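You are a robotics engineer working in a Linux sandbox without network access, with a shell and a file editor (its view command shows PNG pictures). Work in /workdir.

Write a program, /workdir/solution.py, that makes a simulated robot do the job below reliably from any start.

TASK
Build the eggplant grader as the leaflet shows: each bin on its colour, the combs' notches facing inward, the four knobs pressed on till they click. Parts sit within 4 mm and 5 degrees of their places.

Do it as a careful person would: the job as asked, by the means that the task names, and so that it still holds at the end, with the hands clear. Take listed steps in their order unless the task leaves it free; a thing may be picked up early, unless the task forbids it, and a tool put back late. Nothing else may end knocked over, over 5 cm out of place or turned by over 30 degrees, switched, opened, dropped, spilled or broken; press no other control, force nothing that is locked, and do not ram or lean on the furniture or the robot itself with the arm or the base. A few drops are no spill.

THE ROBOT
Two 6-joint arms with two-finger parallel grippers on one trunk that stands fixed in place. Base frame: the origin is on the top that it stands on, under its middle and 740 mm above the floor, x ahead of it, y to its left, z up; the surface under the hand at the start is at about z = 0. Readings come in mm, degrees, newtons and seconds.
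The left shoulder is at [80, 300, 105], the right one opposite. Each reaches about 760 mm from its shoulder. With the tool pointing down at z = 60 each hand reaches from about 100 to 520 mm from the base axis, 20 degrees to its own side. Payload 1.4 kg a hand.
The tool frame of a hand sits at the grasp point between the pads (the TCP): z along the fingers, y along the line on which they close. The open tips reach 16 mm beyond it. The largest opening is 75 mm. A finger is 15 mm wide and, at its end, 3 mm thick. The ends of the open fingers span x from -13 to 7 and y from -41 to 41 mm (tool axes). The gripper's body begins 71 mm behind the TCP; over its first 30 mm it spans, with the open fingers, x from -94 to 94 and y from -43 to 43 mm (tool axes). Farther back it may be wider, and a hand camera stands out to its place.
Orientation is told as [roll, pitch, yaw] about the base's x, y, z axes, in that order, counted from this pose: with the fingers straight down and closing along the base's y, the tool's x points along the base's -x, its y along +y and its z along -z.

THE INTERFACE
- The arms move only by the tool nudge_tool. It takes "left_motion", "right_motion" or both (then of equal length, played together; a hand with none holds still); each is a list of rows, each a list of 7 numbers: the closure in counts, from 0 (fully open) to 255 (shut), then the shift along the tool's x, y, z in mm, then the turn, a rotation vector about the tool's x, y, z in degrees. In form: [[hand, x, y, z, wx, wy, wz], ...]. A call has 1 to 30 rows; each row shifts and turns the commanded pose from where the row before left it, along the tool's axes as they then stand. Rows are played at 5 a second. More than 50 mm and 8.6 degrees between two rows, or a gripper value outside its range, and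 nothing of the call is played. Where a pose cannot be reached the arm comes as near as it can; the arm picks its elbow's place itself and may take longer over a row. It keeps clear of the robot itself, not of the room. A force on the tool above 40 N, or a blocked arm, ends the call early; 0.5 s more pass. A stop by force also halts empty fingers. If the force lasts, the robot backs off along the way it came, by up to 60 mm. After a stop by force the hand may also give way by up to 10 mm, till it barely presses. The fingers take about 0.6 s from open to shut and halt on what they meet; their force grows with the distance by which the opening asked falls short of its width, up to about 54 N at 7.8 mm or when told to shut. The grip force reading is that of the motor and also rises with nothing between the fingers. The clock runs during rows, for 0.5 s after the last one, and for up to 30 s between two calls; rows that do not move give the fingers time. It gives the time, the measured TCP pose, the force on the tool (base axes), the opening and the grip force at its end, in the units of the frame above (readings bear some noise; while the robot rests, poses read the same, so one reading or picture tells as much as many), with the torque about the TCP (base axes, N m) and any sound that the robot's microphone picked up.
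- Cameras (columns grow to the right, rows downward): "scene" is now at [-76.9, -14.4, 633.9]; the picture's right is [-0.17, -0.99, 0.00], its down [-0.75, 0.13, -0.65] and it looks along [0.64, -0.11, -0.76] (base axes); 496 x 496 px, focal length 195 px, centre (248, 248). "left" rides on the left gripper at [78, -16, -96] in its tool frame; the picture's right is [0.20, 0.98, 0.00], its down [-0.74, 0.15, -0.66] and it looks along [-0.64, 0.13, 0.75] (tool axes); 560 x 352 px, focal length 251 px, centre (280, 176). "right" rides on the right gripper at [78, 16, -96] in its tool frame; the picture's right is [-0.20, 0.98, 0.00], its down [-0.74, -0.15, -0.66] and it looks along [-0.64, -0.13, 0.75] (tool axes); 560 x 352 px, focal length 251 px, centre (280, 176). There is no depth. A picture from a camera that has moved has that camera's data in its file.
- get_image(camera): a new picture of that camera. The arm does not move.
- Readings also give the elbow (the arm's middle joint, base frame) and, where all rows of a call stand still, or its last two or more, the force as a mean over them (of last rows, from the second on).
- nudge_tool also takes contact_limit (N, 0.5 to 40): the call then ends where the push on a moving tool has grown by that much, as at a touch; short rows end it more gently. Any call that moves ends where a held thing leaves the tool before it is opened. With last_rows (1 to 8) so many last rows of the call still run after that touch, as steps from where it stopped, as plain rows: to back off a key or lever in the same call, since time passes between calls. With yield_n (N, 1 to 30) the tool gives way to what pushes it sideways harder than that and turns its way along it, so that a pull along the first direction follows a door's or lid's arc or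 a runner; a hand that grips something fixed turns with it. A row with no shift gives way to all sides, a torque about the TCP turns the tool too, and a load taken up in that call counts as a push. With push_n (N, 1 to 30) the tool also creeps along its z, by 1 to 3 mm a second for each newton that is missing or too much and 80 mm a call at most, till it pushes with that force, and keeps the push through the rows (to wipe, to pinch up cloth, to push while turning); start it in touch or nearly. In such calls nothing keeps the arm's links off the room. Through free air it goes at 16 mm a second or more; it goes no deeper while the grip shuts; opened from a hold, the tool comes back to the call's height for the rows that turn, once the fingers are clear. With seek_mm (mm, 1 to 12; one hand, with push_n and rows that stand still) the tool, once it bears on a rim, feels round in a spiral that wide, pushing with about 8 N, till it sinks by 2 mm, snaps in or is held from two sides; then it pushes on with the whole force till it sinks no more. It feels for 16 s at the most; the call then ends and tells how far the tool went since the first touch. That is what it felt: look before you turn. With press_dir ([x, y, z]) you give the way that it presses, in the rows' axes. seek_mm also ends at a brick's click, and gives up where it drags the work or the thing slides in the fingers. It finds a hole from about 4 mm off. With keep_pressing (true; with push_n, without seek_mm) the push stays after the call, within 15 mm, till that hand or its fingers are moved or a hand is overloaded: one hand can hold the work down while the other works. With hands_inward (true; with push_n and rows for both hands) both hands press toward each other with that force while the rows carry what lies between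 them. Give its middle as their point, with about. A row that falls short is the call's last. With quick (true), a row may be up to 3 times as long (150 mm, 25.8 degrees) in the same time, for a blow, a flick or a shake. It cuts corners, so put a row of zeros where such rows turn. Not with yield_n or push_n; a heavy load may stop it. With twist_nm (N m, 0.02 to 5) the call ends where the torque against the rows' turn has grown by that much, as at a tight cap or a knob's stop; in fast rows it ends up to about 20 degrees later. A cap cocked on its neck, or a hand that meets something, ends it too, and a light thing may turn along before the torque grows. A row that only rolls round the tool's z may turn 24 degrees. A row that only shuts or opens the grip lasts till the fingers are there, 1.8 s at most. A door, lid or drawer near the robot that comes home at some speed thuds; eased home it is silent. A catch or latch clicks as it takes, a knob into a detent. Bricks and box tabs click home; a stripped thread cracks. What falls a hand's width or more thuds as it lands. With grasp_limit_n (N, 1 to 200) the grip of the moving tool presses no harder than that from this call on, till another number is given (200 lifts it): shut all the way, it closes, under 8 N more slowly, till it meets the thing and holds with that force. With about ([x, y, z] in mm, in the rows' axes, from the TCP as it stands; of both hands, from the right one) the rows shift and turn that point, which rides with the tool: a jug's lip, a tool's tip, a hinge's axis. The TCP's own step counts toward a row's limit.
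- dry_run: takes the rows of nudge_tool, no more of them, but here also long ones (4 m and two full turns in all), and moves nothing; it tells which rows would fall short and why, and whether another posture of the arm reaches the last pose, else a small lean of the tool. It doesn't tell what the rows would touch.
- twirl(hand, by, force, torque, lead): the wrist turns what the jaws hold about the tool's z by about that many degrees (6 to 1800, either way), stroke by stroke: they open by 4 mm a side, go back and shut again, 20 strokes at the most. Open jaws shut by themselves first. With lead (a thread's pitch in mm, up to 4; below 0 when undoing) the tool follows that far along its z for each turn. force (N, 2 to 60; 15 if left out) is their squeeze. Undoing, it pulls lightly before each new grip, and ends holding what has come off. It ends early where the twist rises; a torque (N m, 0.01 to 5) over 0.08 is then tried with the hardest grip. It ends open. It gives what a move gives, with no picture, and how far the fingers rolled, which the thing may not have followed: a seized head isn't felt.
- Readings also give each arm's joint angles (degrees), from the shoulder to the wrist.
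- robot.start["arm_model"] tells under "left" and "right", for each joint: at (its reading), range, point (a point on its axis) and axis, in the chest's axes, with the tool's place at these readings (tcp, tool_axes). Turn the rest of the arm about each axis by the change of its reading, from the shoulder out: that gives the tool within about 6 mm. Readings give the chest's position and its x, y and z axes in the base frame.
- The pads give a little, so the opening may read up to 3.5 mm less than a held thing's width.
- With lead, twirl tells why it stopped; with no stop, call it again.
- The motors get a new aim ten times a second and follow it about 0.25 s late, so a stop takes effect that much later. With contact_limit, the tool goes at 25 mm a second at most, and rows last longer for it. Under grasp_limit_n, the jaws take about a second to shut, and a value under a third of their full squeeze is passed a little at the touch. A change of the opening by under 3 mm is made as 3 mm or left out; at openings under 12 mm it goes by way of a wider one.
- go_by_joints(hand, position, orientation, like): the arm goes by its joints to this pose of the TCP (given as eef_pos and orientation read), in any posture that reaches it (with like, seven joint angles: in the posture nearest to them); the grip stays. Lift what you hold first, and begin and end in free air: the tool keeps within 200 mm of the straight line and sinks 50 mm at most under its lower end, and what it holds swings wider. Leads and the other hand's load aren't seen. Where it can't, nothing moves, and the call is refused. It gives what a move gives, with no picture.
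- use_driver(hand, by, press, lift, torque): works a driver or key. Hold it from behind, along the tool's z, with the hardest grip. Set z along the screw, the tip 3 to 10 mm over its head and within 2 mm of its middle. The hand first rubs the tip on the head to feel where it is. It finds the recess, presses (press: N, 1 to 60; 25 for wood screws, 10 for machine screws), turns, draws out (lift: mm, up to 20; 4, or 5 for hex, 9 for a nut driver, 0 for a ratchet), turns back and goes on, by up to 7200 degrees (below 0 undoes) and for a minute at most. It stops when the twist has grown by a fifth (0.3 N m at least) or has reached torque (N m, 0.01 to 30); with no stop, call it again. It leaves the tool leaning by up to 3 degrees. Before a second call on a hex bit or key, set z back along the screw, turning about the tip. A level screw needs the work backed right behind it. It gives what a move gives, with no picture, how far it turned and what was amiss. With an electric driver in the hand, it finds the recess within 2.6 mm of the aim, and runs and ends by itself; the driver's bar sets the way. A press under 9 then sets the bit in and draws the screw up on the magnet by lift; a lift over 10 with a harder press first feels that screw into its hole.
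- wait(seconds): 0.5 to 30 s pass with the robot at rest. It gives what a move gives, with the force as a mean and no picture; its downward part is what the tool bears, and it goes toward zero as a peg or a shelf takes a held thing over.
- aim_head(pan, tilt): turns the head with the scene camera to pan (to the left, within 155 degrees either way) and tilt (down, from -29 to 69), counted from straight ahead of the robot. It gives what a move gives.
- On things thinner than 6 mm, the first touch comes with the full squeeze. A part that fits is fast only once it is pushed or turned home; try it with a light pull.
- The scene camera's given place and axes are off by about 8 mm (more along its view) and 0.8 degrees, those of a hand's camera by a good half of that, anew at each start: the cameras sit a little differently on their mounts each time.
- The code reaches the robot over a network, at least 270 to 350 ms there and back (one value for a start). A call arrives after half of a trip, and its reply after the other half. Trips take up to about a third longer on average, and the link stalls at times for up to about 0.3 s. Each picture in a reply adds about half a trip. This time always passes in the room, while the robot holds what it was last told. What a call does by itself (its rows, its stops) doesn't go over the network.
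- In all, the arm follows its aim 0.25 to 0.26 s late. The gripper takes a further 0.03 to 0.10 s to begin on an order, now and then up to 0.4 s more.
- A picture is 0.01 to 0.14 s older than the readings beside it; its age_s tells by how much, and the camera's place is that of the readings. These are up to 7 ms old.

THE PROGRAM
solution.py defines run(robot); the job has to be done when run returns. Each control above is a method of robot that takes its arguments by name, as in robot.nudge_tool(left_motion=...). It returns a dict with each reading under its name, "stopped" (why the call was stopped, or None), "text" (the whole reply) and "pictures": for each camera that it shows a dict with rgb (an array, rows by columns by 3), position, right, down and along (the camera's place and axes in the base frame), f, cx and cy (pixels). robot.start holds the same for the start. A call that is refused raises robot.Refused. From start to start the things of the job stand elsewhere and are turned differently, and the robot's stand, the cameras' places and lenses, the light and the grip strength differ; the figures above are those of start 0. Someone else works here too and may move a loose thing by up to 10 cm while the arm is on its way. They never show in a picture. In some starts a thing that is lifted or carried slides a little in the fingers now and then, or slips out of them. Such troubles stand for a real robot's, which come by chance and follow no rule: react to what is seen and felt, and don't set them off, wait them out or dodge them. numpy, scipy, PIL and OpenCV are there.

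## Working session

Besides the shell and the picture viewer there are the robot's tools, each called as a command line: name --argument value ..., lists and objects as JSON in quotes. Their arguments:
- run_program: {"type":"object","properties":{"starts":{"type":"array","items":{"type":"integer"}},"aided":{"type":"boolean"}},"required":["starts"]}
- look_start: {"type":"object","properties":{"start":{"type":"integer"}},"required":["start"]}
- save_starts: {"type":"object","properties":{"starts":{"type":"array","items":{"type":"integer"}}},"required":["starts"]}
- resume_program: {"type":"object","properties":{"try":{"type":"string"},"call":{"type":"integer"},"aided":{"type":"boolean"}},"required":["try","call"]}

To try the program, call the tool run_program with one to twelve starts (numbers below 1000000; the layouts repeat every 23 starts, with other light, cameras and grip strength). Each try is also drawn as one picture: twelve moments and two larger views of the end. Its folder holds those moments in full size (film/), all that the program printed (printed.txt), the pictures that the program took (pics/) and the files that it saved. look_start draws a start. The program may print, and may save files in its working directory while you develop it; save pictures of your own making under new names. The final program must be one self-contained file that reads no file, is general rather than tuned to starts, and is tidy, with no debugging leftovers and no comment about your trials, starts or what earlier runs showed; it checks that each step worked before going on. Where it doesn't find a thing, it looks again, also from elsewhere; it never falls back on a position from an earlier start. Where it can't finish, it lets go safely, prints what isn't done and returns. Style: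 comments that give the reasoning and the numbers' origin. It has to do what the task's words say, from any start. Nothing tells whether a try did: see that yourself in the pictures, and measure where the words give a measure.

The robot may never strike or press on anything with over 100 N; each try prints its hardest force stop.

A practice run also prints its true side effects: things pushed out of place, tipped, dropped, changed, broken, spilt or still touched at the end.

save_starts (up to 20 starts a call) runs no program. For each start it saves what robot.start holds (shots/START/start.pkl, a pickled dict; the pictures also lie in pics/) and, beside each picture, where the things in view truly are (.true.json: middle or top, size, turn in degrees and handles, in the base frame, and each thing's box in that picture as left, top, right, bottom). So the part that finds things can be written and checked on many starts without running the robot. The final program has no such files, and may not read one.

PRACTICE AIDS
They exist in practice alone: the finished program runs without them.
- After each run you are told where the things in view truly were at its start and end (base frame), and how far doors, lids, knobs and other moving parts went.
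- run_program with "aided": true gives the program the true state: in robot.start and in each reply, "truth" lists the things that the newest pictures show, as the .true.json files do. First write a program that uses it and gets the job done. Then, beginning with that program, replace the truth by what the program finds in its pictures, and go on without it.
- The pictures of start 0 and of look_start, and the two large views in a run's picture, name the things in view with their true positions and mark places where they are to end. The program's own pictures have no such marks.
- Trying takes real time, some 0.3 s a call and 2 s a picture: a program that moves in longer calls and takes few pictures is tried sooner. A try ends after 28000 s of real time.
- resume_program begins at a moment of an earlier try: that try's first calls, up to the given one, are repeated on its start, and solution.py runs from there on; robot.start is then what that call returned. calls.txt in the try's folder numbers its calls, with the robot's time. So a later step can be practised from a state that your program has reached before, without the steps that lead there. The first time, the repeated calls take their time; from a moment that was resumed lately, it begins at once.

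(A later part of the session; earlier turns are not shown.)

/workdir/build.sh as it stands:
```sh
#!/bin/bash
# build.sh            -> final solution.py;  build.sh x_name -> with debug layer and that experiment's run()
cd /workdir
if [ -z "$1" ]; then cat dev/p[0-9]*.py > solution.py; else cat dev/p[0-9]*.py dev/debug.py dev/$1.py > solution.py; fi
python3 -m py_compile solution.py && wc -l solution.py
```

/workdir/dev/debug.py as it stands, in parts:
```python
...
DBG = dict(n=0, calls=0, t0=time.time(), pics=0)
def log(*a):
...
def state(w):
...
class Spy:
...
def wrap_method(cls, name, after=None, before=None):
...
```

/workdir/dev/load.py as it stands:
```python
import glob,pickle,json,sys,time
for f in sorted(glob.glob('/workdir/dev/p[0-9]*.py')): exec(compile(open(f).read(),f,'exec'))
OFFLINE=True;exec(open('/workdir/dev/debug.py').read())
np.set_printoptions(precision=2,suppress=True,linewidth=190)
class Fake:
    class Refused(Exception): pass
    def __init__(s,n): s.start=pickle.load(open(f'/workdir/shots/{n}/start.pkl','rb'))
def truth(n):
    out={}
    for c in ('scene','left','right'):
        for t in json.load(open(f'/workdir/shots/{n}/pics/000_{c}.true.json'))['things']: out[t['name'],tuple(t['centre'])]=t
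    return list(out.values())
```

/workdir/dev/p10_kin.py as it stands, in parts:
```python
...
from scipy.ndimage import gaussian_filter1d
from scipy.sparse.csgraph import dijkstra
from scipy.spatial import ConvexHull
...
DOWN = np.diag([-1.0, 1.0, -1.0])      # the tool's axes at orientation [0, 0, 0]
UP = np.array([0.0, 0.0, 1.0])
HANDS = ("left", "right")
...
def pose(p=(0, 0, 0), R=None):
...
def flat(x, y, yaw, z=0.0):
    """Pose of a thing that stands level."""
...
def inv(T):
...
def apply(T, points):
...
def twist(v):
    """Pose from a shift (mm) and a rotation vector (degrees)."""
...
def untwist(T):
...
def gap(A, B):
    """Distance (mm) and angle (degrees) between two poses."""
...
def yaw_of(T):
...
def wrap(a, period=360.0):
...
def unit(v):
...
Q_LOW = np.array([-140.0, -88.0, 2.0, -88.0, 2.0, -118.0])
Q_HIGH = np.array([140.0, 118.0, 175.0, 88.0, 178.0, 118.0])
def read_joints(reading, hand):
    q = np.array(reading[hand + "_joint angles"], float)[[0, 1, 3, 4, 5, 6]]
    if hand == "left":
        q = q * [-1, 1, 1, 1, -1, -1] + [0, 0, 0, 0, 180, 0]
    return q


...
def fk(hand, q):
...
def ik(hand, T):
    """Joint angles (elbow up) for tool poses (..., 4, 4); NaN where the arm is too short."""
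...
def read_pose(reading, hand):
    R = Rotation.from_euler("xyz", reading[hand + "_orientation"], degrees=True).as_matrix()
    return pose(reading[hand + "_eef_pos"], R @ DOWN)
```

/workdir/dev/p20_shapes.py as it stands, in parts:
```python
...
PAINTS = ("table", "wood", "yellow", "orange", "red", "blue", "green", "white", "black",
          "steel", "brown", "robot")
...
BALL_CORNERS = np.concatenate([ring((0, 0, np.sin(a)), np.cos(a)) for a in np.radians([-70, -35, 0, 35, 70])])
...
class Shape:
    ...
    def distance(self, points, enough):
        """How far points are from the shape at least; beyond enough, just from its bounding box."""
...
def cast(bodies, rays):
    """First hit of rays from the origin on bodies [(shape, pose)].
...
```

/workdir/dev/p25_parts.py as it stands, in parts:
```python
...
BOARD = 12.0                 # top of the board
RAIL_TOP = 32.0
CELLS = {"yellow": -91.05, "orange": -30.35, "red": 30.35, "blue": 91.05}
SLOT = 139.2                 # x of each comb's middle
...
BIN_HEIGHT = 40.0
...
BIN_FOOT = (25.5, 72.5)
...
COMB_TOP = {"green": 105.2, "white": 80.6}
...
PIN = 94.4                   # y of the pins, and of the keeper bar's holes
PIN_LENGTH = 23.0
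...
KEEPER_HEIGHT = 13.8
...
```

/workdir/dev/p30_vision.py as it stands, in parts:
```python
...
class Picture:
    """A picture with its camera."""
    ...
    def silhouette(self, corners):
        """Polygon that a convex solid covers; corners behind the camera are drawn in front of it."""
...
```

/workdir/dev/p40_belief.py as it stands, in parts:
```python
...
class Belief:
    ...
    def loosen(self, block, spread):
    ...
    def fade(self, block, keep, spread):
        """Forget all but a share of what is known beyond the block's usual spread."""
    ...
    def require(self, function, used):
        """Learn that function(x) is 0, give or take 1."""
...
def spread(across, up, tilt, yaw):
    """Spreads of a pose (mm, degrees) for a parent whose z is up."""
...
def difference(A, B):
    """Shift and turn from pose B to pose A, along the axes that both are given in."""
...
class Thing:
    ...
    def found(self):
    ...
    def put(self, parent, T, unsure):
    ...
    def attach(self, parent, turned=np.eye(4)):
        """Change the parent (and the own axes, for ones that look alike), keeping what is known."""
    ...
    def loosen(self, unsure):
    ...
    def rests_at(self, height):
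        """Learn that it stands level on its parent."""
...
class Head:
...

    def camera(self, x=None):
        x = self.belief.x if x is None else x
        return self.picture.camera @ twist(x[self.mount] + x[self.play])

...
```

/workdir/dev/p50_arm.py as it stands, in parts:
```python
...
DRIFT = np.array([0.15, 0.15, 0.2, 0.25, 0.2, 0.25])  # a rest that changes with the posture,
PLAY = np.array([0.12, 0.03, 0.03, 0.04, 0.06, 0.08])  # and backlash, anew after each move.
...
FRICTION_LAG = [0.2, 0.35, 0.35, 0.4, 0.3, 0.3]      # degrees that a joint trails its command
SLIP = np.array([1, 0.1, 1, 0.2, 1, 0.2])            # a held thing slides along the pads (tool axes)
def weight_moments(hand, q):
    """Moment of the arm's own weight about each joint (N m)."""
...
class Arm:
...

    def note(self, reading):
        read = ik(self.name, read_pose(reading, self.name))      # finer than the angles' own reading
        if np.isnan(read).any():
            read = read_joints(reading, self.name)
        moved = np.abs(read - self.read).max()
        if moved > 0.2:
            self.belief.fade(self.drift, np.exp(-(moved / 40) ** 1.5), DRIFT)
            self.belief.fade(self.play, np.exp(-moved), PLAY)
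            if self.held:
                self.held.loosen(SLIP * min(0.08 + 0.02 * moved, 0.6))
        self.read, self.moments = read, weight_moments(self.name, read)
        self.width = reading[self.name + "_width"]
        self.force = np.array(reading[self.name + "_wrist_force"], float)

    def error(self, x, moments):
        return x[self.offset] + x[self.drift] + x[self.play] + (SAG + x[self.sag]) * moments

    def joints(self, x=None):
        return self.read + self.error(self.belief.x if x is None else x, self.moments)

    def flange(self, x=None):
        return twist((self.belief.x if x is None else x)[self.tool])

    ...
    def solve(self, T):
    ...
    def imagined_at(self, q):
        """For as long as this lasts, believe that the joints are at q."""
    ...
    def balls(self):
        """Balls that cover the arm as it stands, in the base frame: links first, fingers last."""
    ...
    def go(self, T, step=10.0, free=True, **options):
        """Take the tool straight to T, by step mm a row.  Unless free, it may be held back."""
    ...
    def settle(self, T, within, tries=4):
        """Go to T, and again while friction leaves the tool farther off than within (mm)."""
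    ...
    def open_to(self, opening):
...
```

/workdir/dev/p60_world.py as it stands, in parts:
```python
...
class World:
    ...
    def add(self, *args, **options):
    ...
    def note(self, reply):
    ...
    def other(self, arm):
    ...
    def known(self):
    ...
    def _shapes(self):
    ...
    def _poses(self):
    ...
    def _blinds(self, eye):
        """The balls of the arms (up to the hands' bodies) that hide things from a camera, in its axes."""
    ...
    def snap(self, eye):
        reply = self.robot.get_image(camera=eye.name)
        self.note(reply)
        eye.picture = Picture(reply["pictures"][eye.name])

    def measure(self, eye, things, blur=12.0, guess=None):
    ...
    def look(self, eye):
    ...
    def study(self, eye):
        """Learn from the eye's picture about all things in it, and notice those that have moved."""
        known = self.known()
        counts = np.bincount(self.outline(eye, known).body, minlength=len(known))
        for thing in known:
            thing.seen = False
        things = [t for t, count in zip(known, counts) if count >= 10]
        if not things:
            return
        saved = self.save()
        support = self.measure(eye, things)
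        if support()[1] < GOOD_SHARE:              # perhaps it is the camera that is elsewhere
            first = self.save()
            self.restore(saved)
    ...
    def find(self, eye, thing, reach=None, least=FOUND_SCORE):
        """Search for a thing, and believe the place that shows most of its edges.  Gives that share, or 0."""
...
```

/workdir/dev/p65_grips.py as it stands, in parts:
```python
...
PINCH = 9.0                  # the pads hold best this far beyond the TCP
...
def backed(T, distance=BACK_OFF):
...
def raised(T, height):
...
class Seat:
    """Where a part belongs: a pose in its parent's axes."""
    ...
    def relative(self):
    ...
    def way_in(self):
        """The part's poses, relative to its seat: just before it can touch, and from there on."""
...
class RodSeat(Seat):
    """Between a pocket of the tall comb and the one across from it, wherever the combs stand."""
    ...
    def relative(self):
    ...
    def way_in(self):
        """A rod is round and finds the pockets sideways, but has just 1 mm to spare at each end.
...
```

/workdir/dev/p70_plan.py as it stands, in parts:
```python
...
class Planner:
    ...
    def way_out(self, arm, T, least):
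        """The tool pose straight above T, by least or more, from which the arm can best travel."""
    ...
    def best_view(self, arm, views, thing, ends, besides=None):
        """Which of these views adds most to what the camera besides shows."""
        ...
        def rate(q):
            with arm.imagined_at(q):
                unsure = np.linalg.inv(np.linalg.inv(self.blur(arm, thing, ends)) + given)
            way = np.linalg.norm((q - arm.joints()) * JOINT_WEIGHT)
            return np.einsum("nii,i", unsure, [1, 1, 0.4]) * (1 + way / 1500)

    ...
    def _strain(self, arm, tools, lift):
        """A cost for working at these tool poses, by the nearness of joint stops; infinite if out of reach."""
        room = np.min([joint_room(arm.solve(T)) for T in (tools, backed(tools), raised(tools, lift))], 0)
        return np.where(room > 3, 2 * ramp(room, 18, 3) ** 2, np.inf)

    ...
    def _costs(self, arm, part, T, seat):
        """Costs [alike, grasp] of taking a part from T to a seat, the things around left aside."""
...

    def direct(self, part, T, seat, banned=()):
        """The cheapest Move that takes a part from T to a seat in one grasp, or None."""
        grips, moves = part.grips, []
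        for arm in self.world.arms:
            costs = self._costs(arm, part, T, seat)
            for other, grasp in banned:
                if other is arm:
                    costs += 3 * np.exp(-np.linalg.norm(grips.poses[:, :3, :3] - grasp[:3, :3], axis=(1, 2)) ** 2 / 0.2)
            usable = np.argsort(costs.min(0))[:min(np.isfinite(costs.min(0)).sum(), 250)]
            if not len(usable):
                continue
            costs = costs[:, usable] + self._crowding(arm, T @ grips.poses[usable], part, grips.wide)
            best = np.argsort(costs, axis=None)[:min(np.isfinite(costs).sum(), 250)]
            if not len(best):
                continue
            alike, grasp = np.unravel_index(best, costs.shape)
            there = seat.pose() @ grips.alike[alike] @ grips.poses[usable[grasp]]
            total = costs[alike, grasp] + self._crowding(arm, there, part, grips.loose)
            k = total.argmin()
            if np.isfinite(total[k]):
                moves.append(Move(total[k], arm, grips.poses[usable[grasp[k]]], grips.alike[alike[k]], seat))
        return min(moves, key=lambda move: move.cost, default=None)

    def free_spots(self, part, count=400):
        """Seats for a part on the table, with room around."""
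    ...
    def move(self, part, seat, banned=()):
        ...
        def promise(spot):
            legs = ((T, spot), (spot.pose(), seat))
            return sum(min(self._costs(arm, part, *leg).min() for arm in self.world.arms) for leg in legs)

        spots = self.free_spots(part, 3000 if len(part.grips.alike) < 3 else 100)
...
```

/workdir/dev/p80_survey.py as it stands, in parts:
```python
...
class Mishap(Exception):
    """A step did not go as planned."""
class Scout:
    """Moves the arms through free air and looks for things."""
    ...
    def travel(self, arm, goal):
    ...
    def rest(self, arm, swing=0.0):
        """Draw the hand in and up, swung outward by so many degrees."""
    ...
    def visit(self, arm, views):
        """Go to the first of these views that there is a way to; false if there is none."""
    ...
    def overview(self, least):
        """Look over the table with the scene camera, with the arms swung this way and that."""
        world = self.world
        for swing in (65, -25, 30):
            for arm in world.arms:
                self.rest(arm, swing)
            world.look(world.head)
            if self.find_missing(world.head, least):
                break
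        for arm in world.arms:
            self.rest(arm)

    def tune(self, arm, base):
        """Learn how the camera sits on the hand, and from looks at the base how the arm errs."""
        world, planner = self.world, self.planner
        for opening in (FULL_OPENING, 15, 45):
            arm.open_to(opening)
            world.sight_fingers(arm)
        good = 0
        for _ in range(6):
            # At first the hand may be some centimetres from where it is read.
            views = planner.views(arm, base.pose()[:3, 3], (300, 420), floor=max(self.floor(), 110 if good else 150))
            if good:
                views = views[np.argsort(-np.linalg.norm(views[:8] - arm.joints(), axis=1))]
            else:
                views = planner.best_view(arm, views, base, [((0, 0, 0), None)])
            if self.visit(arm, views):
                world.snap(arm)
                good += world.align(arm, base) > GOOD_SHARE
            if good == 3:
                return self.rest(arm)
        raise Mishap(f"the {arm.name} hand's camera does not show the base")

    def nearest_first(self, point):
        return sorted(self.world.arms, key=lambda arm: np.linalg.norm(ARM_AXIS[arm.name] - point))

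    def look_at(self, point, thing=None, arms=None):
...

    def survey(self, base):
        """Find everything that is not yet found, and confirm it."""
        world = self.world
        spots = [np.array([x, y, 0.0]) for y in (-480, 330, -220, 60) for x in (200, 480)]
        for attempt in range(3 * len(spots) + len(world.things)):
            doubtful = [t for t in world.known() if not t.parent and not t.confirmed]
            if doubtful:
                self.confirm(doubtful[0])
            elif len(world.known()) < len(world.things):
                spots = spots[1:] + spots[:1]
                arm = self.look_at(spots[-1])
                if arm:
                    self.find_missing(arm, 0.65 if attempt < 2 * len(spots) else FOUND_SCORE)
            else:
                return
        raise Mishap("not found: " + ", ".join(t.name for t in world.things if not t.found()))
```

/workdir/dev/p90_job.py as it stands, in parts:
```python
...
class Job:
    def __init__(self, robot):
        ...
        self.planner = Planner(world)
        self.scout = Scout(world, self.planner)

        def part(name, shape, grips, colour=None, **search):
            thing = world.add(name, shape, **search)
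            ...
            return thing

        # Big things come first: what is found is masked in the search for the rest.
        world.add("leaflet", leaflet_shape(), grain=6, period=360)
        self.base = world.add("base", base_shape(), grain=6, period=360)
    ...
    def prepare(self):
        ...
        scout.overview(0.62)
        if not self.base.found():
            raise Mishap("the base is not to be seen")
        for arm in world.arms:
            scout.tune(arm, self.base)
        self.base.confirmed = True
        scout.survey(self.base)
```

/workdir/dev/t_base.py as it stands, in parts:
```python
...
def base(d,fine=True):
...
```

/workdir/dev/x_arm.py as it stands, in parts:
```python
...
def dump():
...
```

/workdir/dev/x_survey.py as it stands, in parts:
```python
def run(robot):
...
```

```bash
cd /workdir && python3 - <<'E'
s=open('dev/p50_arm.py').read()
a=s.index('    def note(self, reading):');b=s.index('    def error(self')
s=s[:a]+'''    def note(self, reading):
        self._note_pose(read_pose(reading, self.name), read_joints(reading, self.name))
        self.width = reading[self.name + "_width"]
        self.force = np.array(reading[self.name + "_wrist_force"], float)

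    def note_picture(self, picture):
        self.picture = picture
        self._note_pose(picture.camera @ inv(self.given_mount), self.read)

    def _note_pose(self, T, otherwise):
        read = ik(self.name, T)                                  # finer than the angles' own reading
        if np.isnan(read).any():
            read = otherwise
        moved = np.abs(read - self.read).max()
        if moved > 0.2:
            self.belief.fade(self.drift, np.exp(-(moved / 40) ** 1.5), DRIFT)
            self.belief.fade(self.play, np.exp(-moved), PLAY)
            if self.held:
                self.held.loosen(SLIP * min(0.08 + 0.02 * moved, 0.6))
        self.read, self.moments = read, weight_moments(self.name, read)

'''+s[b:]
open('dev/p50_arm.py','w').write(s)
s=open('dev/p40_belief.py').read()
s=s.replace('''    def camera(self, x=None):
        x = self.belief.x if x is None else x
        return self.picture''','''    def note_picture(self, picture):
        self.picture = picture

    def camera(self, x=None):
        x = self.belief.x if x is None else x
        return self.picture''')
open('dev/p40_belief.py','w').write(s)
s=open('dev/p60_world.py').read()
s=s.replace('''        reply = self.robot.get_image(camera=eye.name)
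        self.note(reply)
        eye.picture = Picture(reply["pictures"][eye.name])
''','''        eye.note_picture(Picture(self.robot.get_image(camera=eye.name)["pictures"][eye.name]))
''')
open('dev/p60_world.py','w').write(s)
E
./build.sh x_survey; cat runs/007_start9/pics/$(ls runs/007_start9/pics | grep json | head -3 | tail -1); cat runs/009_start0/calls.txt
```

```text
2179 solution.py
{"position": [-93.4, -9.4, 615.3], "right": [-0.1394, -0.9902, 0.0], "down": [-0.8857, 0.1247, -0.4471], "along": [0.4428, -0.0623, -0.8945], "f": 185.8, "cx": 248.0, "cy": 248.0, "age_s": 0.022}1 1.6 s go_by_joints
2 5.5 s nudge_tool
3 6.5 s go_by_joints
4 10.3 s nudge_tool
5 14.6 s nudge_tool
6 18.8 s nudge_tool
7 19.1 s get_image
```

run_program --starts '[0]'

```text
start 0: the program ran to its end; ended at 19 s after 7 calls; force stops 0; side effects: none; picture: runs/010_start0/film.png
truly, at the start (base frame, mm): grader base middle [340.0, -113.0, 16.0], turned -90.0 degrees; size bin middle [221.0, -436.0, 20.0], turned 83.0 degrees; size bin middle [313.0, -337.0, 20.0], turned -99.0 degrees; size bin middle [372.0, -554.0, 20.0], turned -86.0 degrees; size bin middle [535.0, -525.0, 20.0], turned 28.0 degrees; tall comb middle [294.0, 179.0, 72.0], turned -82.0 degrees; keeper bar middle [291.0, 252.0, 7.0], turned -93.0 degrees; short comb middle [302.0, 125.0, 60.0], turned -82.0 degrees; keeper bar middle [228.0, 321.0, 7.0], turned 79.0 degrees; grading rod middle [522.0, 238.0, 18.0], turned 176.0 degrees; grading rod middle [553.0, 236.0, 18.0], turned 176.0 degrees; grading rod middle [584.0, 234.0, 18.0], turned 176.0 degrees; grading rod middle [615.0, 232.0, 18.0], turned 176.0 degrees; push knob middle [490.0, -319.0, 9.0], turned 126.0 degrees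; push knob middle [240.0, -563.0, 9.0], turned 131.0 degrees; push knob middle [489.0, -131.0, 9.0], turned 65.0 degrees
truly, at the end (base frame, mm): grader base middle [340.0, -113.0, 16.0], turned -90.0 degrees; size bin middle [221.0, -436.0, 20.0], turned 83.0 degrees; size bin middle [313.0, -337.0, 20.0], turned -99.0 degrees; size bin middle [372.0, -554.0, 20.0], turned -86.0 degrees; size bin middle [535.0, -525.0, 20.0], turned 28.0 degrees; tall comb middle [294.0, 179.0, 72.0], turned -82.0 degrees; keeper bar middle [291.0, 252.0, 7.0], turned -93.0 degrees; short comb middle [302.0, 125.0, 60.0], turned -82.0 degrees; keeper bar middle [228.0, 321.0, 7.0], turned 79.0 degrees; grading rod middle [522.0, 238.0, 18.0], turned 176.0 degrees; grading rod middle [553.0, 236.0, 18.0], turned 176.0 degrees; grading rod middle [584.0, 234.0, 18.0], turned 176.0 degrees; grading rod middle [615.0, 232.0, 18.0], turned 176.0 degrees; desk fan speed dial middle [449.0, 732.0, 127.0], turned to 0.0 degrees (shut 0.0, open 120.0); desk fan middle [515.0, 708.0, 280.0], turned -110.0 degrees; comb holder middle [298.0, 152.0, 11.0], turned -82.0 degrees
truly, parts that move: desk fan speed dial turns from 0 (shut) to 120 (open) degrees: 0 at the start, 0 to 0 on the way, 0 at the end
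 in study
    counts = np.bincount(self.outline(eye, known).body, minlength=len(known))
                         ~~~~~~~~~~~~^^^^^^^^^^^^
  File "solution.py", line 1366, in outline
    return Outline(eye.picture, list(zip(self._shapes(), inv(eye.camera()) @ self._poses())),
                   self.numbers(things), self._blinds(eye))
  File "solution.py", line 696, in __init__
    self._sample(bodies, wanted)
    ~~~~~~~~~~~~^^^^^^^^^^^^^^^^
  File "solution.py", line 725, in _sample
    self.body, self.edge, self.local, self.points, ahead = map(np.concatenate, zip(*columns))
    ^^^^^^^^^^^^^^^^^^^^^^^^^^^^^^^^^^^^^^^^^^^^^^^^^^^^
ValueError: not enough values to unpack (expected 5, got 0)

calls 7 pics 1 12s
```

```bash
cd /workdir && python3 - <<'E'
s=open('dev/p60_world.py').read()
s=s.replace('''        known = self.known()
        counts = np.bincount''','''        known = self.known()
        if not known:
            return
        counts = np.bincount''')
open('dev/p60_world.py','w').write(s)
E
cat > dev/sim.py <<'E'
# offline stand-in for the robot: kinematics + own renderer, no physics.  exec after load.py
COL={'table':(125,128,126),'wood':(150,112,70),'yellow':(190,160,30),'orange':(190,90,30),'red':(170,40,45),'blue':(35,85,170),'green':(35,110,55),'white':(215,212,205),'black':(38,38,40),'steel':(220,222,222),'brown':(70,55,40),'robot':(22,22,24)}
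COLS=np.array([COL[p] for p in PAINTS],float)
def true_layout(n):
    j=Job(Fake(n));w=j.world
    if os.path.exists(f'/workdir/layouts/{n%23}.pkl'):
        s=pickle.load(open(f'/workdir/layouts/{n%23}.pkl','rb'));own=w.things
        for t,T in zip(w.things,s): t.parent=None;t.anchor=T
        return j
    T=truth(n);get=lambda name:[t for t in T if t['name']==name]
    P=lambda t,d=0,z=0:flat(*t['centre'][:2],t['yaw']+d,z);Z=np.zeros(6)
    w.find(w.head,w.things[0]);w.belief.P*=0
    j.base.put(None,P(get('grader base')[0]),Z)
    for b,t in zip(j.bins,get('size bin')): b.put(None,P(t,0 if 0 else 0)@flat(0,0,0),Z)
    a,b=get('tall comb')[0],get('short comb')[0];c=(np.array(a['centre'])+b['centre'])/2;d=np.array(b['centre'])-a['centre']
    j.combs[0].parent.put(None,flat(c[0],c[1],np.degrees(np.arctan2(d[1],d[0]))),Z)
    r=np.array([t['centre'] for t in get('grading rod')]);r=r[r[:,0].argsort()];d=unit(r[-1]-r[0]);c=r[0]+46.2*d
    j.rods[0].parent.put(None,flat(c[0],c[1],np.degrees(np.arctan2(d[1],d[0]))),Z)
    for b,t in zip(j.keepers,get('keeper bar')): b.put(None,P(t),Z)
    for b,t in zip(j.knobs,get('push knob')): b.put(None,P(t),Z)
    for t in w.things:
        if not t.found(): t.put(None,j.planner.free_spots(t,2000)[0].T,Z)
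    for t in w.things:
        if t.parent: t.attach(None)
    return j
class Sim:
    class Refused(Exception): pass
    def __init__(s,n,err=1.0):
        s.start=Fake(n).start;s.j=true_layout(n);s.w=s.j.world;s.rng=np.random.default_rng(n);s.head=s.start['pictures']['scene']
        for a in s.w.arms:
            s.w.belief.x[a.offset]=err*s.rng.normal(size=6)*1.5;s.w.belief.x[a.mount]=err*s.rng.normal(size=6)*[2,2,4,.4,.4,.4];a.cmd=read_pose(s.start,a.name)
        s.w.belief.x[s.w.head.mount]=err*s.rng.normal(size=6)*[5,5,7,.6,.6,.6];s.worst=99
    def arm(s,h): return s.w.arms[HANDS.index(h)]
    def reply(s,text=''):
        r={'stopped':None,'text':text,'pictures':{}}
        for a in s.w.arms:
            T=fk(a.name,a.read);r[a.name+'_eef_pos']=T[:3,3];r[a.name+'_orientation']=Rotation.from_matrix(T[:3,:3]@DOWN).as_euler('xyz',degrees=True)
            r[a.name+'_joint angles']=np.zeros(7);r[a.name+'_width']=a.width;r[a.name+'_wrist_force']=[0,0,0]
        return r
    def step(s,a):
        q=ik(a.name,a.cmd)
        if np.isnan(q).any() or (q<Q_LOW).any() or (q>Q_HIGH).any(): a.cmd=fk(a.name,a.read);return False
        lag=np.array(FRICTION_LAG)+s.rng.normal(size=6)*0.05
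        a.read=np.clip(a.read,q-lag,q+lag);a.moments=weight_moments(a.name,a.read);return True
    def nudge_tool(s,left_motion=None,right_motion=None,**k):
        a=s.arm('left' if left_motion else 'right');rows=left_motion or right_motion;assert len(rows)<=30
        for row in rows:
            assert np.linalg.norm(row[1:4])<=50 and np.linalg.norm(row[4:])<=8.6 and 0<=row[0]<=255
            a.cmd=a.cmd@twist(np.array(row[1:]))
            if not s.step(a): return s.reply('out of reach')
            want=75*(1-row[0]/255)
            if a.held and want>a.held.grips.width: a.held.attach(None);a.held=None
            if not a.held and want<a.width-1:
                for t in s.w.things:
                    if hasattr(t,'grips') and want<t.grips.width and t.shape.distance(apply(inv(t.pose())@a.pose(),[(0,0,PINCH)]),9)[0]<2.5:
                        t.attach(a);a.held=t;break
            a.width=a.held.grips.width-1.5 if a.held else want
        return s.reply()
    def go_by_joints(s,hand,position,orientation):
        a=s.arm(hand);a.cmd=pose(position,Rotation.from_euler('xyz',orientation,degrees=True).as_matrix()@DOWN);s.step(a);return s.reply()
    def wait(s,seconds): return s.reply()
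    def get_image(s,camera):
        w=s.w;eye=w.head if camera=='scene' else s.arm(camera);p=eye.picture;C=eye.camera()
        rays=p.rays(np.stack(np.meshgrid(np.arange(p.width),np.arange(p.height)),-1)).reshape(-1,3)
        depth,paint,normal,owner=cast(list(zip(w._shapes(),inv(C)@w._poses())),rays)
        n=normal@C[:3,:3].T;n[owner<0]=UP
        rgb=COLS[paint]*(0.72+0.28*n[:,2]+0.1*n[:,0]+0.08*n[:,1])[:,None]
        hit=np.nonzero(owner==0)[0];L=apply(inv(w.things[0].pose())@C,rays[hit]*depth[hit,None])
        rgb[hit[(np.abs(wrap(L[:,1]-51,102))<35)&(np.abs(wrap(L[:,2]/.866-55,128))<25)&(L[:,2]<200)]]=(120,70,50)
        rgb=rgb.reshape(p.height,p.width,3).astype(np.float32)
        for b in w._blinds(eye):
            if b[2]>b[3]: cv2.fillConvexPoly(rgb,p.silhouette(b[:3]+0.8*b[3]*BALL_CORNERS),(30,30,30))
        rgb=(cv2.GaussianBlur(rgb,(0,0),0.8)+s.rng.normal(size=rgb.shape)*2).clip(0,255).astype(np.uint8)
        G=p.camera if camera=='scene' else fk(camera,eye.read)@eye.given_mount
        return {'text':'','stopped':None,'pictures':{camera:dict(rgb=rgb,position=G[:3,3],right=G[:3,0],down=G[:3,1],along=G[:3,2],f=p.f,cx=p.centre[0]+.5,cy=p.centre[1]+.5)}}
E
cat > dev/t_sim.py <<'E'
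# python3 dev/t_sim.py x_name start : run that experiment on the offline stand-in, in /tmp/sim/START
import glob,pickle,json,sys,os,shutil
for f in sorted(glob.glob('/workdir/dev/p[0-9]*.py')): exec(compile(open(f).read(),f,'exec'))
import time
class Fake:
    def __init__(s,n): s.start=pickle.load(open(f'/workdir/shots/{n}/start.pkl','rb'))
exec('def truth'+open('/workdir/dev/load.py').read().split('def truth')[1])
exec(compile(open('/workdir/dev/sim.py').read(),'sim.py','exec'))
n=int(sys.argv[2]);d=f'/tmp/sim/{n}';shutil.rmtree(d,ignore_errors=True);os.makedirs(d);os.chdir(d)
sim=Sim(n)
for f in ('debug',sys.argv[1]): exec(compile(open(f'/workdir/dev/{f}.py').read(),f,'exec'))
run(sim)
for t in sim.w.things[2:]:
    T=inv(sim.j.base.pose())@t.pose()
    if hasattr(t,'grips') and np.abs(T[:2,3]).max()<160: print(t.name,T[:3,3],'%.1f'%yaw_of(T),end='; ')
E
time python3 dev/t_sim.py x_survey 0; cat /tmp/sim/0/log.txt | cut -c1-170
```

```text
   ^^^
  File "/workdir/dev/p90_job.py", line 49, in prepare
    scout.survey(self.base)
    ~~~~~~~~~~~~^^^^^^^^^^^
  File "/workdir/dev/p80_survey.py", line 131, in survey
    self.confirm(doubtful[0])
    ~~~~~~~~~~~~^^^^^^^^^^^^^
  File "/workdir/dev/p80_survey.py", line 113, in confirm
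    arm = self.look_at(apply(main.pose(), (main.shape.low + main.shape.high) / 2), main)
  File "/workdir/dev/p80_survey.py", line 99, in look_at
    views = self.planner.best_view(arm, views, thing, ends)
  File "/workdir/dev/p70_plan.py", line 152, in best_view
    return sorted(views[:40], key=rate)
ValueError: The truth value of an array with more than one element is ambiguous. Use a.any() or a.all()

calls 49 pics 15 13s
knob [ 18. 149.   0.] 155.0; [7 p1 1s]   look scene  
[7 p1 1s]   found leaflet scene 0.93 [ 569.2 -173.7    0. ] 1
[7 p1 2s]   found base scene 0.78 [ 344.9 -112.6   -0. ] -90
[7 p1 2s]   found orange bin scene 0.90 [ 316.7 -337.2    0. ] 81
[7 p1 2s]   found blue bin scene 0.89 [ 540.7 -527.     0. ] 28
[7 p1 3s]   found comb holder scene 0.86 [301.6 150.2   0. ] -82
[7 p1 4s]   found rod rest scene 0.92 [577.5 235.5  -0. ] 176
[7 p1 5s]   found knob scene 0.86 [152.  236.7  -0. ] 0
[7 p1 5s]   found knob scene 0.82 [ 494.2 -317.8   -0. ] -0
[7 p1 5s]   found knob scene 0.78 [ 491.6 -129.5   -0. ] -0
[10 p2 5s]   look scene leaflet base orangeb combhol greenco whiteco rod rod rod rod knob knob 
[10 p2 5s]   found yellow bin scene 0.91 [ 226.  -436.3    0. ] 83
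[10 p2 6s]   found keeper bar scene 0.54 [235.  322.9  -0. ] 79
[10 p2 6s]   found knob scene 0.82 [ 244.7 -564.1   -0. ] -0
[13 p3 7s]   found keeper bar scene 0.51 [235.3 323.2  -0. ] 79
[13 p3 7s]   look scene leaflet base yellowb orangeb bluebin combhol greenco whiteco rod rod rod rod keeperb knob knob knob knob 
[16 p4 8s]   fingers left True [ 2.4  2.1 -2.9 -0.4 -0.2 -0. ]
[18 p5 8s]   fingers left True [ 2.4  2.1 -2.9 -0.4 -0.1 -0. ]
[20 p6 8s]   fingers left True [ 2.4  2.  -2.8 -0.4 -0.2 -0. ]
[20 p6 9s]   route left 1 [324.6 -56.9 238.2]
[22 p7 9s]   align left 0.90 [ 0.6  0.6 -0.   0.5 -0.8  0.9] [ 344.9 -112.4   -0. ]
[22 p7 9s]   route left 1 [175.2  71.3 178.6]
[25 p8 10s]   align left 0.87 [ 0.6 -0.1  0.7  0.2 -0.8  0.7] [ 342.9 -111.5   -0. ]
[25 p8 10s]   route left 1 [342.9  55.7 242.7]
[28 p9 10s]   align left 0.87 [ 0.6 -0.1  0.7  0.1 -0.8  0.6] [ 342.9 -111.7   -0. ]
[28 p9 10s]   route left 1 [279.9 230.3 264.3]
[31 p10 10s]   fingers right True [ 0.7  1.9 -0.5  0.5 -0.2  0.1]
[33 p11 11s]   fingers right True [ 0.8  1.9 -0.4  0.5 -0.3  0.1]
[35 p12 11s]   fingers right True [ 0.8  2.  -0.5  0.5 -0.3  0.1]
[35 p12 11s]   route right 1 [ 319.2 -101.1  196.8]
[38 p13 12s]   align right 0.90 [-3.5 -0.2 -1.5 -1.3 -0.8 -0.7] [ 341.4 -112.2   -0. ]
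[38 p13 12s]   route right 1 [ 341.1 -195.4  195.6]
[42 p14 12s]   align right 0.90 [-3.5 -0.2 -1.5 -1.2 -0.8 -0.5] [ 341.  -112.5   -0. ]
[42 p14 12s]   route right 1 [210.3 -40.2 201. ]
[46 p15 13s]   align right 0.90 [-3.5 -0.3 -1.4 -1.1 -0.8 -0.5] [ 340.5 -113.    -0. ]
[46 p15 13s]   route right 1 [ 259.7 -184.7  264.3]
real	0m14.618s
user	0m21.322s
sys	0m0.367s
```

```bash
cd /workdir && sed -i 's/np.einsum("nii,i", unsure/np.einsum("nii,i->", unsure/' dev/p70_plan.py && python3 - <<'E'
s=open('dev/p90_job.py').read()
s=s.replace('''        world.add("leaflet"''','''        self.leaflet = world.add("leaflet"''')
s=s.replace('''        if not self.base.found():
            raise Mishap("the base is not to be seen")
''','''        for thing in (self.leaflet, self.base):
            if not thing.found():
                raise Mishap(f"the {thing.name} is not to be seen")
            thing.confirmed = True
''')
s=s.replace('''        self.base.confirmed = True
        scout.survey(self.base)
''','''        world.look(world.head)
        scout.survey()

    def build(self):
        fitter, base = self.fitter, self.base
        # Bins from the far end on: each is held by the wall that faces the cells still empty.
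        store = np.mean([part.pose()[:3, 3] for part in self.bins], 0)
        for part in self.bins[::1 if apply(inv(base.pose()), store)[0] > 0 else -1]:
            ends = [((0, y, 0), base) for y in (-BIN_FOOT[1], BIN_FOOT[1])]
            fitter.install(part, Seat(base, flat(CELLS[part.colour], 0, 0, BOARD), 5.0, 1.5, ends, BIN_HEIGHT + 15))
        for part, side in zip(self.combs, (-1, 1)):
            # A little outward in the slot, to leave the rods room
            T = flat(side * (SLOT + 0.3), 0, 90 + 90 * side, BOARD)
            fitter.install(part, Seat(base, T, RAIL_TOP - BOARD, 1.4, [((0, y, 0), base) for y in (-104, 104)]))
        seats = [RodSeat(base, self.combs, number) for number in range(4)]
        self.fill(seats, self.rods)
        self.fill([Seat(comb, pose(COMB_TOP[comb.colour] * UP), PIN_LENGTH, 0.9, [((0, y, 0), comb) for y in (-PIN, PIN)])
                   for comb in self.combs], self.keepers)
        self.fill([Seat(comb, pose((0, y, COMB_TOP[comb.colour] + KEEPER_HEIGHT)), PIN_LENGTH - KEEPER_HEIGHT, 0.9,
                        [((0, 0, 0), comb)]) for comb in self.combs for y in (-PIN, PIN)], self.knobs)

    def fill(self, seats, parts):
        """Put parts that are all alike into seats, the pair that is easiest to reach first."""
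        seats, parts = list(seats), list(parts)
        while seats:
            ease = np.array([[self.planner.ease(part, part.pose(), seat) for seat in seats] for part in parts])
            rows, columns = linear_sum_assignment(np.minimum(ease, 20))
            k = ease[rows, columns].argmin()
            self.fitter.install(parts.pop(rows[k]), seats.pop(columns[k]))
''')
s=s.replace('''        self.scout = Scout(world, self.planner)
''','''        self.scout = Scout(world, self.planner)
        self.fitter = Fitter(world, self.planner, self.scout)
''')
open('dev/p90_job.py','w').write(s)
s=open('dev/p80_survey.py').read()
s=s.replace("def survey(self, base):","def survey(self):")
open('dev/p80_survey.py','w').write(s)
s=open('dev/p70_plan.py').read()
s=s.replace('''    def direct(self''','''    def ease(self, part, T, seat):
        return min(self._costs(arm, part, T, seat).min() for arm in self.world.arms)

    def direct(self''')
s=s.replace('''            legs = ((T, spot), (spot.pose(), seat))
            return sum(min(self._costs(arm, part, *leg).min() for arm in self.world.arms) for leg in legs)
''','''            return self.ease(part, T, spot) + self.ease(part, spot.pose(), seat)
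''')
open('dev/p70_plan.py','w').write(s)
E
sed -i 's/^from scipy.sparse/from scipy.optimize import linear_sum_assignment\nfrom scipy.sparse/' dev/p10_kin.py
cat > dev/p85_fitter.py <<'E'


# ---------------------------------------------------------------------------
# Picking a part up and putting it into its seat
# ---------------------------------------------------------------------------

class Fitter:
    def __init__(self, world, planner, scout):
        self.world, self.planner, self.scout = world, planner, scout

    def install(self, part, seat):
        """Bring a part to its seat, by way of the table if it has to be taken anew."""
        banned = []
        for _ in range(8):
            move = self.planner.move(part, seat, banned)
            if not move:
                raise Mishap(f"the {part.name} cannot be taken to its place")
            if not self.pick(part, move):
                continue
            self.put(part, move.arm, move.seat)
            if move.seat is seat and self.sits(part, seat):
                return
        raise Mishap(f"the {part.name} does not stay in its place")

    def sits(self, part, seat):
        miss = seat.miss(part.pose())
        return np.abs(miss[:, :2]).max() < 3 and np.abs(miss[:, 2]).max() < 2

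    def pick(self, part, move):
        """Take a part and lift it.  False if it turned out to lie elsewhere."""
        world, scout, arm, grips = self.world, self.scout, move.arm, part.grips
        scout.rest(world.other(arm))
        arm.open_to(grips.wide)
        planned = part.pose()
        scout.travel(arm, arm.solve(backed(planned @ move.grasp)))
        for back in (22, 8):
            world.look(arm)
            shift, angle = gap(part.pose(), planned)
            if part.missed or shift > 12 or angle > 6 and part.period > 1:
                return False
            arm.go(backed(part.pose() @ move.grasp, back), step=6)
        arm.settle(part.pose() @ move.grasp, 1.0, tries=3)
        arm.open_to(0)
        if not -5 < arm.width - grips.width < 2:
            raise Mishap(f"the fingers missed the {part.name}")
        self._take_hold(arm, part, move)
        arm.go(self.planner.way_out(arm, arm.pose(), 30), step=6, free=False)
        world.look(arm)
        return True

    def _take_hold(self, arm, part, move):
        """Believe that the part goes with the hand, squared up between the pads."""
        part.attach(arm, inv(move.alike))
        arm.held, grasp = part, move.alike @ move.grasp
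        part.loosen([0.5, 3, 0.5, 2, 0.7, 2])

        def off(x):
            T = part.relative(x) @ grasp
            return np.r_[apply(T, PINCH * UP)[1] / 0.3, T[[0, 2], 1] / np.radians(0.7)]

        self.world.belief.require(off, part.block)

    def _tool_for(self, part, seat, offset):
        return seat.pose() @ offset @ inv(part.relative())

    def _post_watcher(self, arm, part, seat):
        """Bring the other hand's camera to where it best shows what the arm's own cannot."""
        watcher, planner = self.world.other(arm), self.planner
        now = arm.joints()
        home = self._tool_for(part, seat, np.eye(4))
        busy = [arm.balls()]
        for T in (home, backed(home)):
            with arm.imagined_at(np.where(np.isnan(arm.solve(T)), now, arm.solve(T))):
                busy.append(arm.balls())
        ends = apply(seat.pose(), seat.points) + (seat.depth if len(seat.points) == 1 else 0) * UP
        size = np.ptp(ends, axis=0).max()
        views = np.concatenate([planner.views(watcher, target, (135 + 0.2 * size, 260 + 0.4 * size), others=np.concatenate(busy))
                                for target in (ends.mean(0), ends[0], ends[-1])])
        with arm.imagined_at(arm.solve(self._tool_for(part, seat, raised(seat.way_in()[0], 4)))):
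            views = planner.best_view(watcher, self.world.random.permutation(views), part, seat.ends, arm)
        return [watcher] if self.scout.visit(watcher, views) else []

    def put(self, part, arm, seat):
        world = self.world
        way = seat.way_in()
        self.scout.travel(arm, arm.solve(self.planner.way_out(arm, self._tool_for(part, seat, way[0]), 14)))
        world.look(arm)
        eyes = self._post_watcher(arm, part, seat) if seat.parent else []
        for attempt in range(5):
            self._aim(part, arm, seat, eyes)
            if self._sink(part, arm, seat, eyes):
                break
        else:
            raise Mishap(f"the {part.name} does not go into its place")
        self._let_go(part, arm, seat)
        for eye in [arm] + eyes:
            world.look(eye)
        arm.go(self.planner.way_out(arm, arm.pose(), 0), free=False)

    def _aim(self, part, arm, seat, eyes):
        """Bring the part right over its seat.

        It comes down by steps and is corrected on the way: a joint that keeps turning the same way
        keeps the same lag, while one that has to turn back sticks.
        """
        first = seat.way_in()[0]
        for count, height in enumerate((10, 6, 3.5, 2, 7, 4, 2, 7, 4, 2)):
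            offset = raised(first, height)
            arm.go(self._tool_for(part, seat, offset), step=5)
            for eye in [arm] * (count % 2 == 0 or not eyes) + eyes:
                self.world.look(eye)
            miss = np.linalg.norm(seat.miss(part.pose(), offset)[:, :2], axis=1).max()
            if miss < (0.4 + 0.03 * count) * seat.play and (height < 5 or seat.play > 4):
                return

    def _sink(self, part, arm, seat, eyes):
        """Lower the part along its way in; false if it comes to stand on something.

        The arm gives about 1 mm to the newton, so a few millimetres at a time press only lightly.
        """
        way = seat.way_in()
        for offset in way[1:]:
            arm.go(self._tool_for(part, seat, offset), step=2.5, free=False)
            part.loosen(SLIP)
            self.world.look((eyes + [arm])[0])
            if seat.miss(part.pose(), offset)[:, 2].max() > 2.5:
                return False
        return True

    def _let_go(self, part, arm, seat):
        arm.open_to(part.grips.loose)
        arm.held = None
        part.attach(seat.parent)
        part.loosen(spread(0.7, 0.7, 0.7, 0.4))
        if seat.T is not None:
            part.rests_at(seat.T[2, 3])
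        arm.go(backed(arm.pose(), 30), step=6)
E
cat >> dev/debug.py <<'E'
def tool_info(T):
    return 'lean %.0f' % np.degrees(np.arccos(-T[2, 2]))
def _go(a, r, T, **k):
    d = difference(a.pose(), T)
    log('    go', a.name, r, 'err', d, 'F', a.force, 'w %.1f' % a.width)
def _miss(s, r, T, offset=np.eye(4)):
    log('   miss h=%.1f' % offset[2, 3], r.ravel())
if not globals().get('OFFLINE'):
    wrap_method(Fitter, 'install', before=lambda f, part, seat: log('INSTALL', part.name, part.pose()[:3, 3], '->', seat.pose()[:3, 3]))
    wrap_method(Planner, 'move', lambda p, r, part, seat, *a: log(' move', None if not r else '%s cost %.1f %s %s grasp %s %s' % (r.arm.name, r.cost, 'direct' if r.seat is seat else 'via %s' % r.seat.T[:2, 3], tool_info(part.pose() @ r.grasp), apply(r.grasp, PINCH * UP), tool_info(r.seat.pose() @ r.alike @ r.grasp))))
    wrap_method(Arm, 'go', _go)
    wrap_method(Seat, 'miss', _miss)
    wrap_method(Fitter, '_take_hold', before=lambda f, arm, part, move: log('  held width %.1f' % arm.width, untwist(inv(arm.pose()) @ part.pose() @ move.grasp)))
    wrap_method(Fitter, '_sink', lambda f, r, *a: log('  sink', r))
    wrap_method(Fitter, 'sits', lambda f, r, part, seat: log(' SITS', part.name, r))
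    wrap_method(Fitter, 'install', lambda f, r, part, seat: pickle.dump(state(f.world), open('after_%03d.pkl' % DBG['calls'], 'wb')))
E
cat > dev/x_all.py <<'E'
def run(robot):
    job = Job(Spy(robot))
    try:
        job.prepare()
        pickle.dump(state(job.world), open('after_%03d.pkl' % DBG['calls'], 'wb'))
        job.build()
        for arm in job.world.arms: job.scout.rest(arm)
    except Exception:
        print(traceback.format_exc()[-500:])
    print('calls', DBG['calls'], 'pics', DBG['n'], '%.0fs' % (time.time() - DBG['t0']))
E
sed -i "s/'black':(38,38,40)/'black':(50,50,52)/;s/'robot':(22,22,24)/'robot':(20,20,22)/" dev/sim.py
time python3 dev/t_sim.py x_all 0; grep -v "  go \|look\|route\|miss" /tmp/sim/0/log.txt | tail -n +22| cut -c1-170
```

```text
 in fill
    self.fitter.install(parts.pop(rows[k]), seats.pop(columns[k]))
    ~~~~~~~~~~~~~~~~~~~^^^^^^^^^^^^^^^^^^^^^^^^^^^^^^^^^^^^^^^^^^^
  File "debug", line 38, in g
  File "debug", line 38, in g
  File "/workdir/dev/p85_fitter.py", line 20, in install
    self.put(part, move.arm, move.seat)
    ~~~~~~~~^^^^^^^^^^^^^^^^^^^^^^^^^^^
  File "/workdir/dev/p85_fitter.py", line 94, in put
    raise Mishap(f"the {part.name} does not go into its place")
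Mishap: the rod does not go into its place

calls 581 pics 240 195s
yellow bin [-91.6   0.3  11. ] 179.9; orange bin [-30.3   0.2  10.5] 0.0; red bin [30.5 -0.1 10.7] -180.0; blue bin [91.   0.1 11. ] -179.9; green comb [-140.4   -1.     9.8] -0.0; white comb [139.5  -0.2  10.7] 180.0; rod [ -1.5 -62.6  95.9] 83.2; rod [  0.1 -20.8  96.2] 88.0; rod [-74.3  27.  103.5] 86.6; knob [ 18. 149.   0.] 155.0; [33 p11 9s]   fingers right True [ 0.8  1.9 -0.5  0.5 -0.3  0.1]
[35 p12 10s]   fingers right True [ 0.8  2.  -0.5  0.5 -0.2  0.1]
[38 p13 10s]   align right 0.90 [-3.5 -0.2 -1.5 -1.3 -0.8 -0.7] [ 341.4 -112.1   -0. ]
[42 p14 11s]   align right 0.91 [-3.5 -0.2 -1.5 -1.2 -0.8 -0.5] [ 341.  -112.4   -0. ]
[46 p15 11s]   align right 0.90 [-3.5 -0.3 -1.4 -1.1 -0.8 -0.5] [ 340.4 -112.9   -0. ]
[52 p17 13s]   confirmed yellow bin [ 221.2 -436.2    0. ] 83
[52 p17 13s]   confirmed orange bin [ 313. -337.    0.] 81
[52 p17 13s]   found knob right 0.82 [ 240.5 -563.6   -0. ] 0
[52 p17 13s]   confirmed knob [ 240.5 -563.7   -0. ] -0
[54 p18 13s]   confirmed blue bin [ 535.5 -526.4   -0. ] 28
[58 p19 14s]   confirmed comb holder [298.2 152.    0. ] -82
[58 p19 14s]   confirmed rod rest [570.5 235.6  -0.1] 176
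[60 p20 15s]   confirmed keeper bar [291.3 252.3   0. ] 87
[60 p20 16s]   found keeper bar left 0.81 [238.3 319.2   0. ] 79
[60 p20 16s]   confirmed keeper bar [238.3 319.2   0. ] 79
[62 p21 16s]   confirmed knob [146.6 235.8  -0. ] 0
[66 p22 17s]   confirmed knob [ 490.6 -318.6   -0. ] -0
[68 p23 18s]   found knob right 0.81 [ 489.6 -130.7   -0. ] 0
[68 p23 18s]   confirmed knob [ 489.5 -130.7   -0. ] 0
[178 p56 36s]   found red bin right 0.89 [ 372.3 -554.1    0. ] 94
[181 p57 37s]   confirmed red bin [ 372.3 -554.     0. ] 94
[181 p57 37s] INSTALL yellow bin [ 221.1 -436.     0. ] -> [340.1 -21.8  12. ]
[181 p57 37s]  move right cost 0.0 direct lean 8 grasp [-26.2   0.   30. ] lean 8
[190 p59 38s]   held width 0.5 [ 0.3  0.  -0.3  0.  -0.   0. ]
[205 p67 43s]   sink True
[210 p69 44s]  SITS yellow bin True
[210 p69 44s] INSTALL orange bin [ 313.  -336.9   -0. ] -> [340.1 -82.6  12. ]
[210 p69 44s]  move right cost 0.0 direct lean 8 grasp [-26.2   0.   30. ] lean 8
[220 p71 45s]   held width 0.5 [-0.1  0.2 -0.2 -0.  -0.   0.1]
[236 p79 50s]   sink True
[241 p81 52s]  SITS orange bin True
[241 p81 52s] INSTALL red bin [ 372.2 -554.    -0. ] -> [ 340.1 -143.3   12. ]
[241 p81 52s]  move right cost 2.3 direct lean 23 grasp [  0.  -73.6  30. ] lean 23
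[251 p83 52s]   held width 0.5 [ 0.4  0.5 -0.4 -0.1  0.  -0.1]
[267 p91 58s]   sink True
[272 p93 60s]  SITS red bin True
[272 p93 60s] INSTALL blue bin [ 535.1 -524.9    0. ] -> [ 340.1 -203.9   12. ]
[272 p93 60s]  move right cost 2.1 direct lean 16 grasp [ 0.  73.6 30. ] lean 16
[282 p95 60s]   held width 0.5 [ 0.1 -0.   0.2 -0.   0.  -0. ]
[297 p103 67s]   sink True
[302 p105 68s]  SITS blue bin True
[302 p105 68s] INSTALL green comb [294.  178.9   8.1] -> [340.   26.6  11.9]
[302 p105 68s]  move left cost 0.3 direct lean 22 grasp [ 0.   0.  84.2] lean 23
[312 p107 70s]   held width 14.5 [-0.4 -0.2 -0.2  0.1 -0.   0. ]
[329 p116 79s]   sink True
[334 p118 81s]  SITS green comb True
[334 p118 81s] INSTALL white comb [301.9 125.4   8. ] -> [ 340.  -252.5   12. ]
[334 p118 81s]  move right cost 0.6 direct lean 30 grasp [ 0.  10.  59.6] lean 30
[344 p120 83s]   held width 14.5 [ 0.3  0.5 -0.1 -0.1  0.  -0. ]
[361 p129 91s]   sink True
[366 p131 93s]  SITS white comb True
[366 p131 94s] INSTALL rod [522.8 238.4  18.1] -> [ 278.5 -112.8   96.3]
[366 p131 95s]  move left cost 0.5 direct lean 18 grasp [0. 0. 0.] lean 22
[377 p133 97s]   held width 8.5 [ 0.1  0.9 -1.1 -0.2  0.   0.1]
[400 p145 106s]   sink True
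[405 p147 108s]  SITS rod True
[405 p147 108s] INSTALL rod [584.6 234.3  18. ] -> [ 319.  -112.5   96. ]
[405 p147 109s]  move left cost 2.6 direct lean 24 grasp [0. 0. 0.] lean 20
[415 p149 111s]   held width 8.5 [-0.   0.4 -0.6 -0.1  0.   0.1]
[436 p160 121s]   sink True
[441 p162 123s]  SITS rod True
[441 p162 123s] INSTALL rod [615.5 232.6  17.7] -> [ 359.7 -112.6   95.9]
[441 p162 124s]  move left cost 0.7 direct lean 36 grasp [0. 0. 0.] lean 27
[451 p164 126s]   held width 8.5 [-0.9  0.   0.1  0.  -0.1  0.1]
[473 p176 136s]   sink False
[485 p183 142s]   found knob left 0.53 [ 240.7 -558.5   -0. ] -0
[500 p192 149s]   sink False
[527 p208 163s]   sink False
[554 p224 178s]   sink False
[581 p240 195s]   sink False
[581 p240 195s] MISHAP the rod does not go into its place
real	3m16.558s
user	5m49.665s
sys	0m6.785s
```

```bash
cd /workdir && ./build.sh x_all; grep -A32 "^\[451 p164 126s\]   held" /tmp/sim/0/log.txt | cut -c1-150
```

```text
2368 solution.py
[451 p164 126s]   held width 8.5 [-0.9  0.   0.1  0.  -0.1  0.1]
[452 p164 126s]     go left True err [-0.1  0.1  0.2  0.   0.   0. ] F [0. 0. 0.] w 8.5
[453 p165 126s]   look left base greenco rod rod knob 
[453 p165 127s]   route left 3 [ 357.9 -112.7  146.2]
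[455 p166 127s]   look left leaflet base orangeb redbin bluebin whiteco rod rod rod knob knob knob 
[455 p166 128s]   route right 1 [ 241.7 -203.9  221.3]
[457 p166 128s]     go left True err [-0.3  0.3 -0.5  0.1  0.1 -0. ] F [0. 0. 0.] w 8.5
[458 p167 129s]   look left leaflet base orangeb redbin bluebin whiteco rod rod rod knob knob knob 
[459 p168 130s]   look right leaflet base yellowb orangeb redbin bluebin greenco whiteco rod rod rod keeperb keeperb knob knob 
[459 p168 130s]    miss h=28.2 [-1.4 -2.8  2.3  0.4 -2.5 -1.7]
[460 p168 130s]     go left True err [ 0.2 -0.1  0.4 -0.1 -0.1 -0. ] F [0. 0. 0.] w 8.5
[461 p169 131s]   look right leaflet base yellowb orangeb redbin bluebin greenco whiteco rod rod rod keeperb keeperb knob knob 
[461 p169 131s]    miss h=24.2 [-0.4 -0.4  1.2 -0.3 -0.4  0.9]
[462 p169 131s]     go left True err [ 0.2  0.9 -0.   0.1  0.1  0.1] F [0. 0. 0.] w 8.5
[463 p170 132s]   look left leaflet base orangeb redbin bluebin whiteco rod rod rod knob knob knob 
[464 p171 132s]   look right leaflet base yellowb orangeb redbin bluebin greenco whiteco rod rod rod keeperb keeperb knob knob 
[464 p171 132s]    miss h=21.8 [ 0.4  2.6 -0.3  0.3  2.6 -0. ]
[465 p171 132s]     go left True err [-0.5  0.3 -0.2  0.1  0.1 -0. ] F [0. 0. 0.] w 8.5
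[466 p172 133s]   look right leaflet base yellowb orangeb redbin bluebin greenco whiteco rod rod rod keeperb keeperb knob knob 
[466 p172 133s]    miss h=20.2 [-0.   1.1 -0.1  0.3  1.2 -0.8]
[467 p172 133s]     go left True err [-0.9 -0.9  0.  -0.  -0.  -0.2] F [0. 0. 0.] w 8.5
[468 p173 134s]   look left leaflet base orangeb redbin bluebin whiteco rod rod rod knob knob knob 
[469 p174 134s]   look right leaflet base yellowb orangeb redbin bluebin greenco whiteco rod rod rod keeperb keeperb knob knob 
[469 p174 134s]    miss h=25.2 [-0.3 -0.4 -0.  -1.4 -0.4  0.1]
[470 p174 134s]     go left True err [-0.2 -0.  -0.6  0.1  0.1 -0.1] F [0. 0. 0.] w 8.5
[471 p175 135s]   look right leaflet base yellowb orangeb redbin bluebin greenco whiteco rod rod rod keeperb keeperb knob knob 
[471 p175 135s]    miss h=22.2 [ 0.2  0.2 -0.5 -0.1  0.2 -0.8]
[472 p175 135s]     go left True err [-0.5 -0.3  0.3  0.  -0.  -0.1] F [0. 0. 0.] w 8.5
[473 p176 136s]   look right leaflet base yellowb orangeb redbin bluebin greenco whiteco rod rod rod keeperb keeperb knob 
[473 p176 136s]    miss h=11.0 [-0.7 -2.8  0.1 -0.8 -3.   9.6]
[473 p176 136s]   sink False
[474 p176 136s]     go left True err [-0.2  0.4 -0.6  0.2 -0.  -0. ] F [0. 0. 0.] w 8.5
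[475 p177 137s]   look left leaflet base orangeb redbin bluebin whiteco rod rod rod knob knob knob 
```

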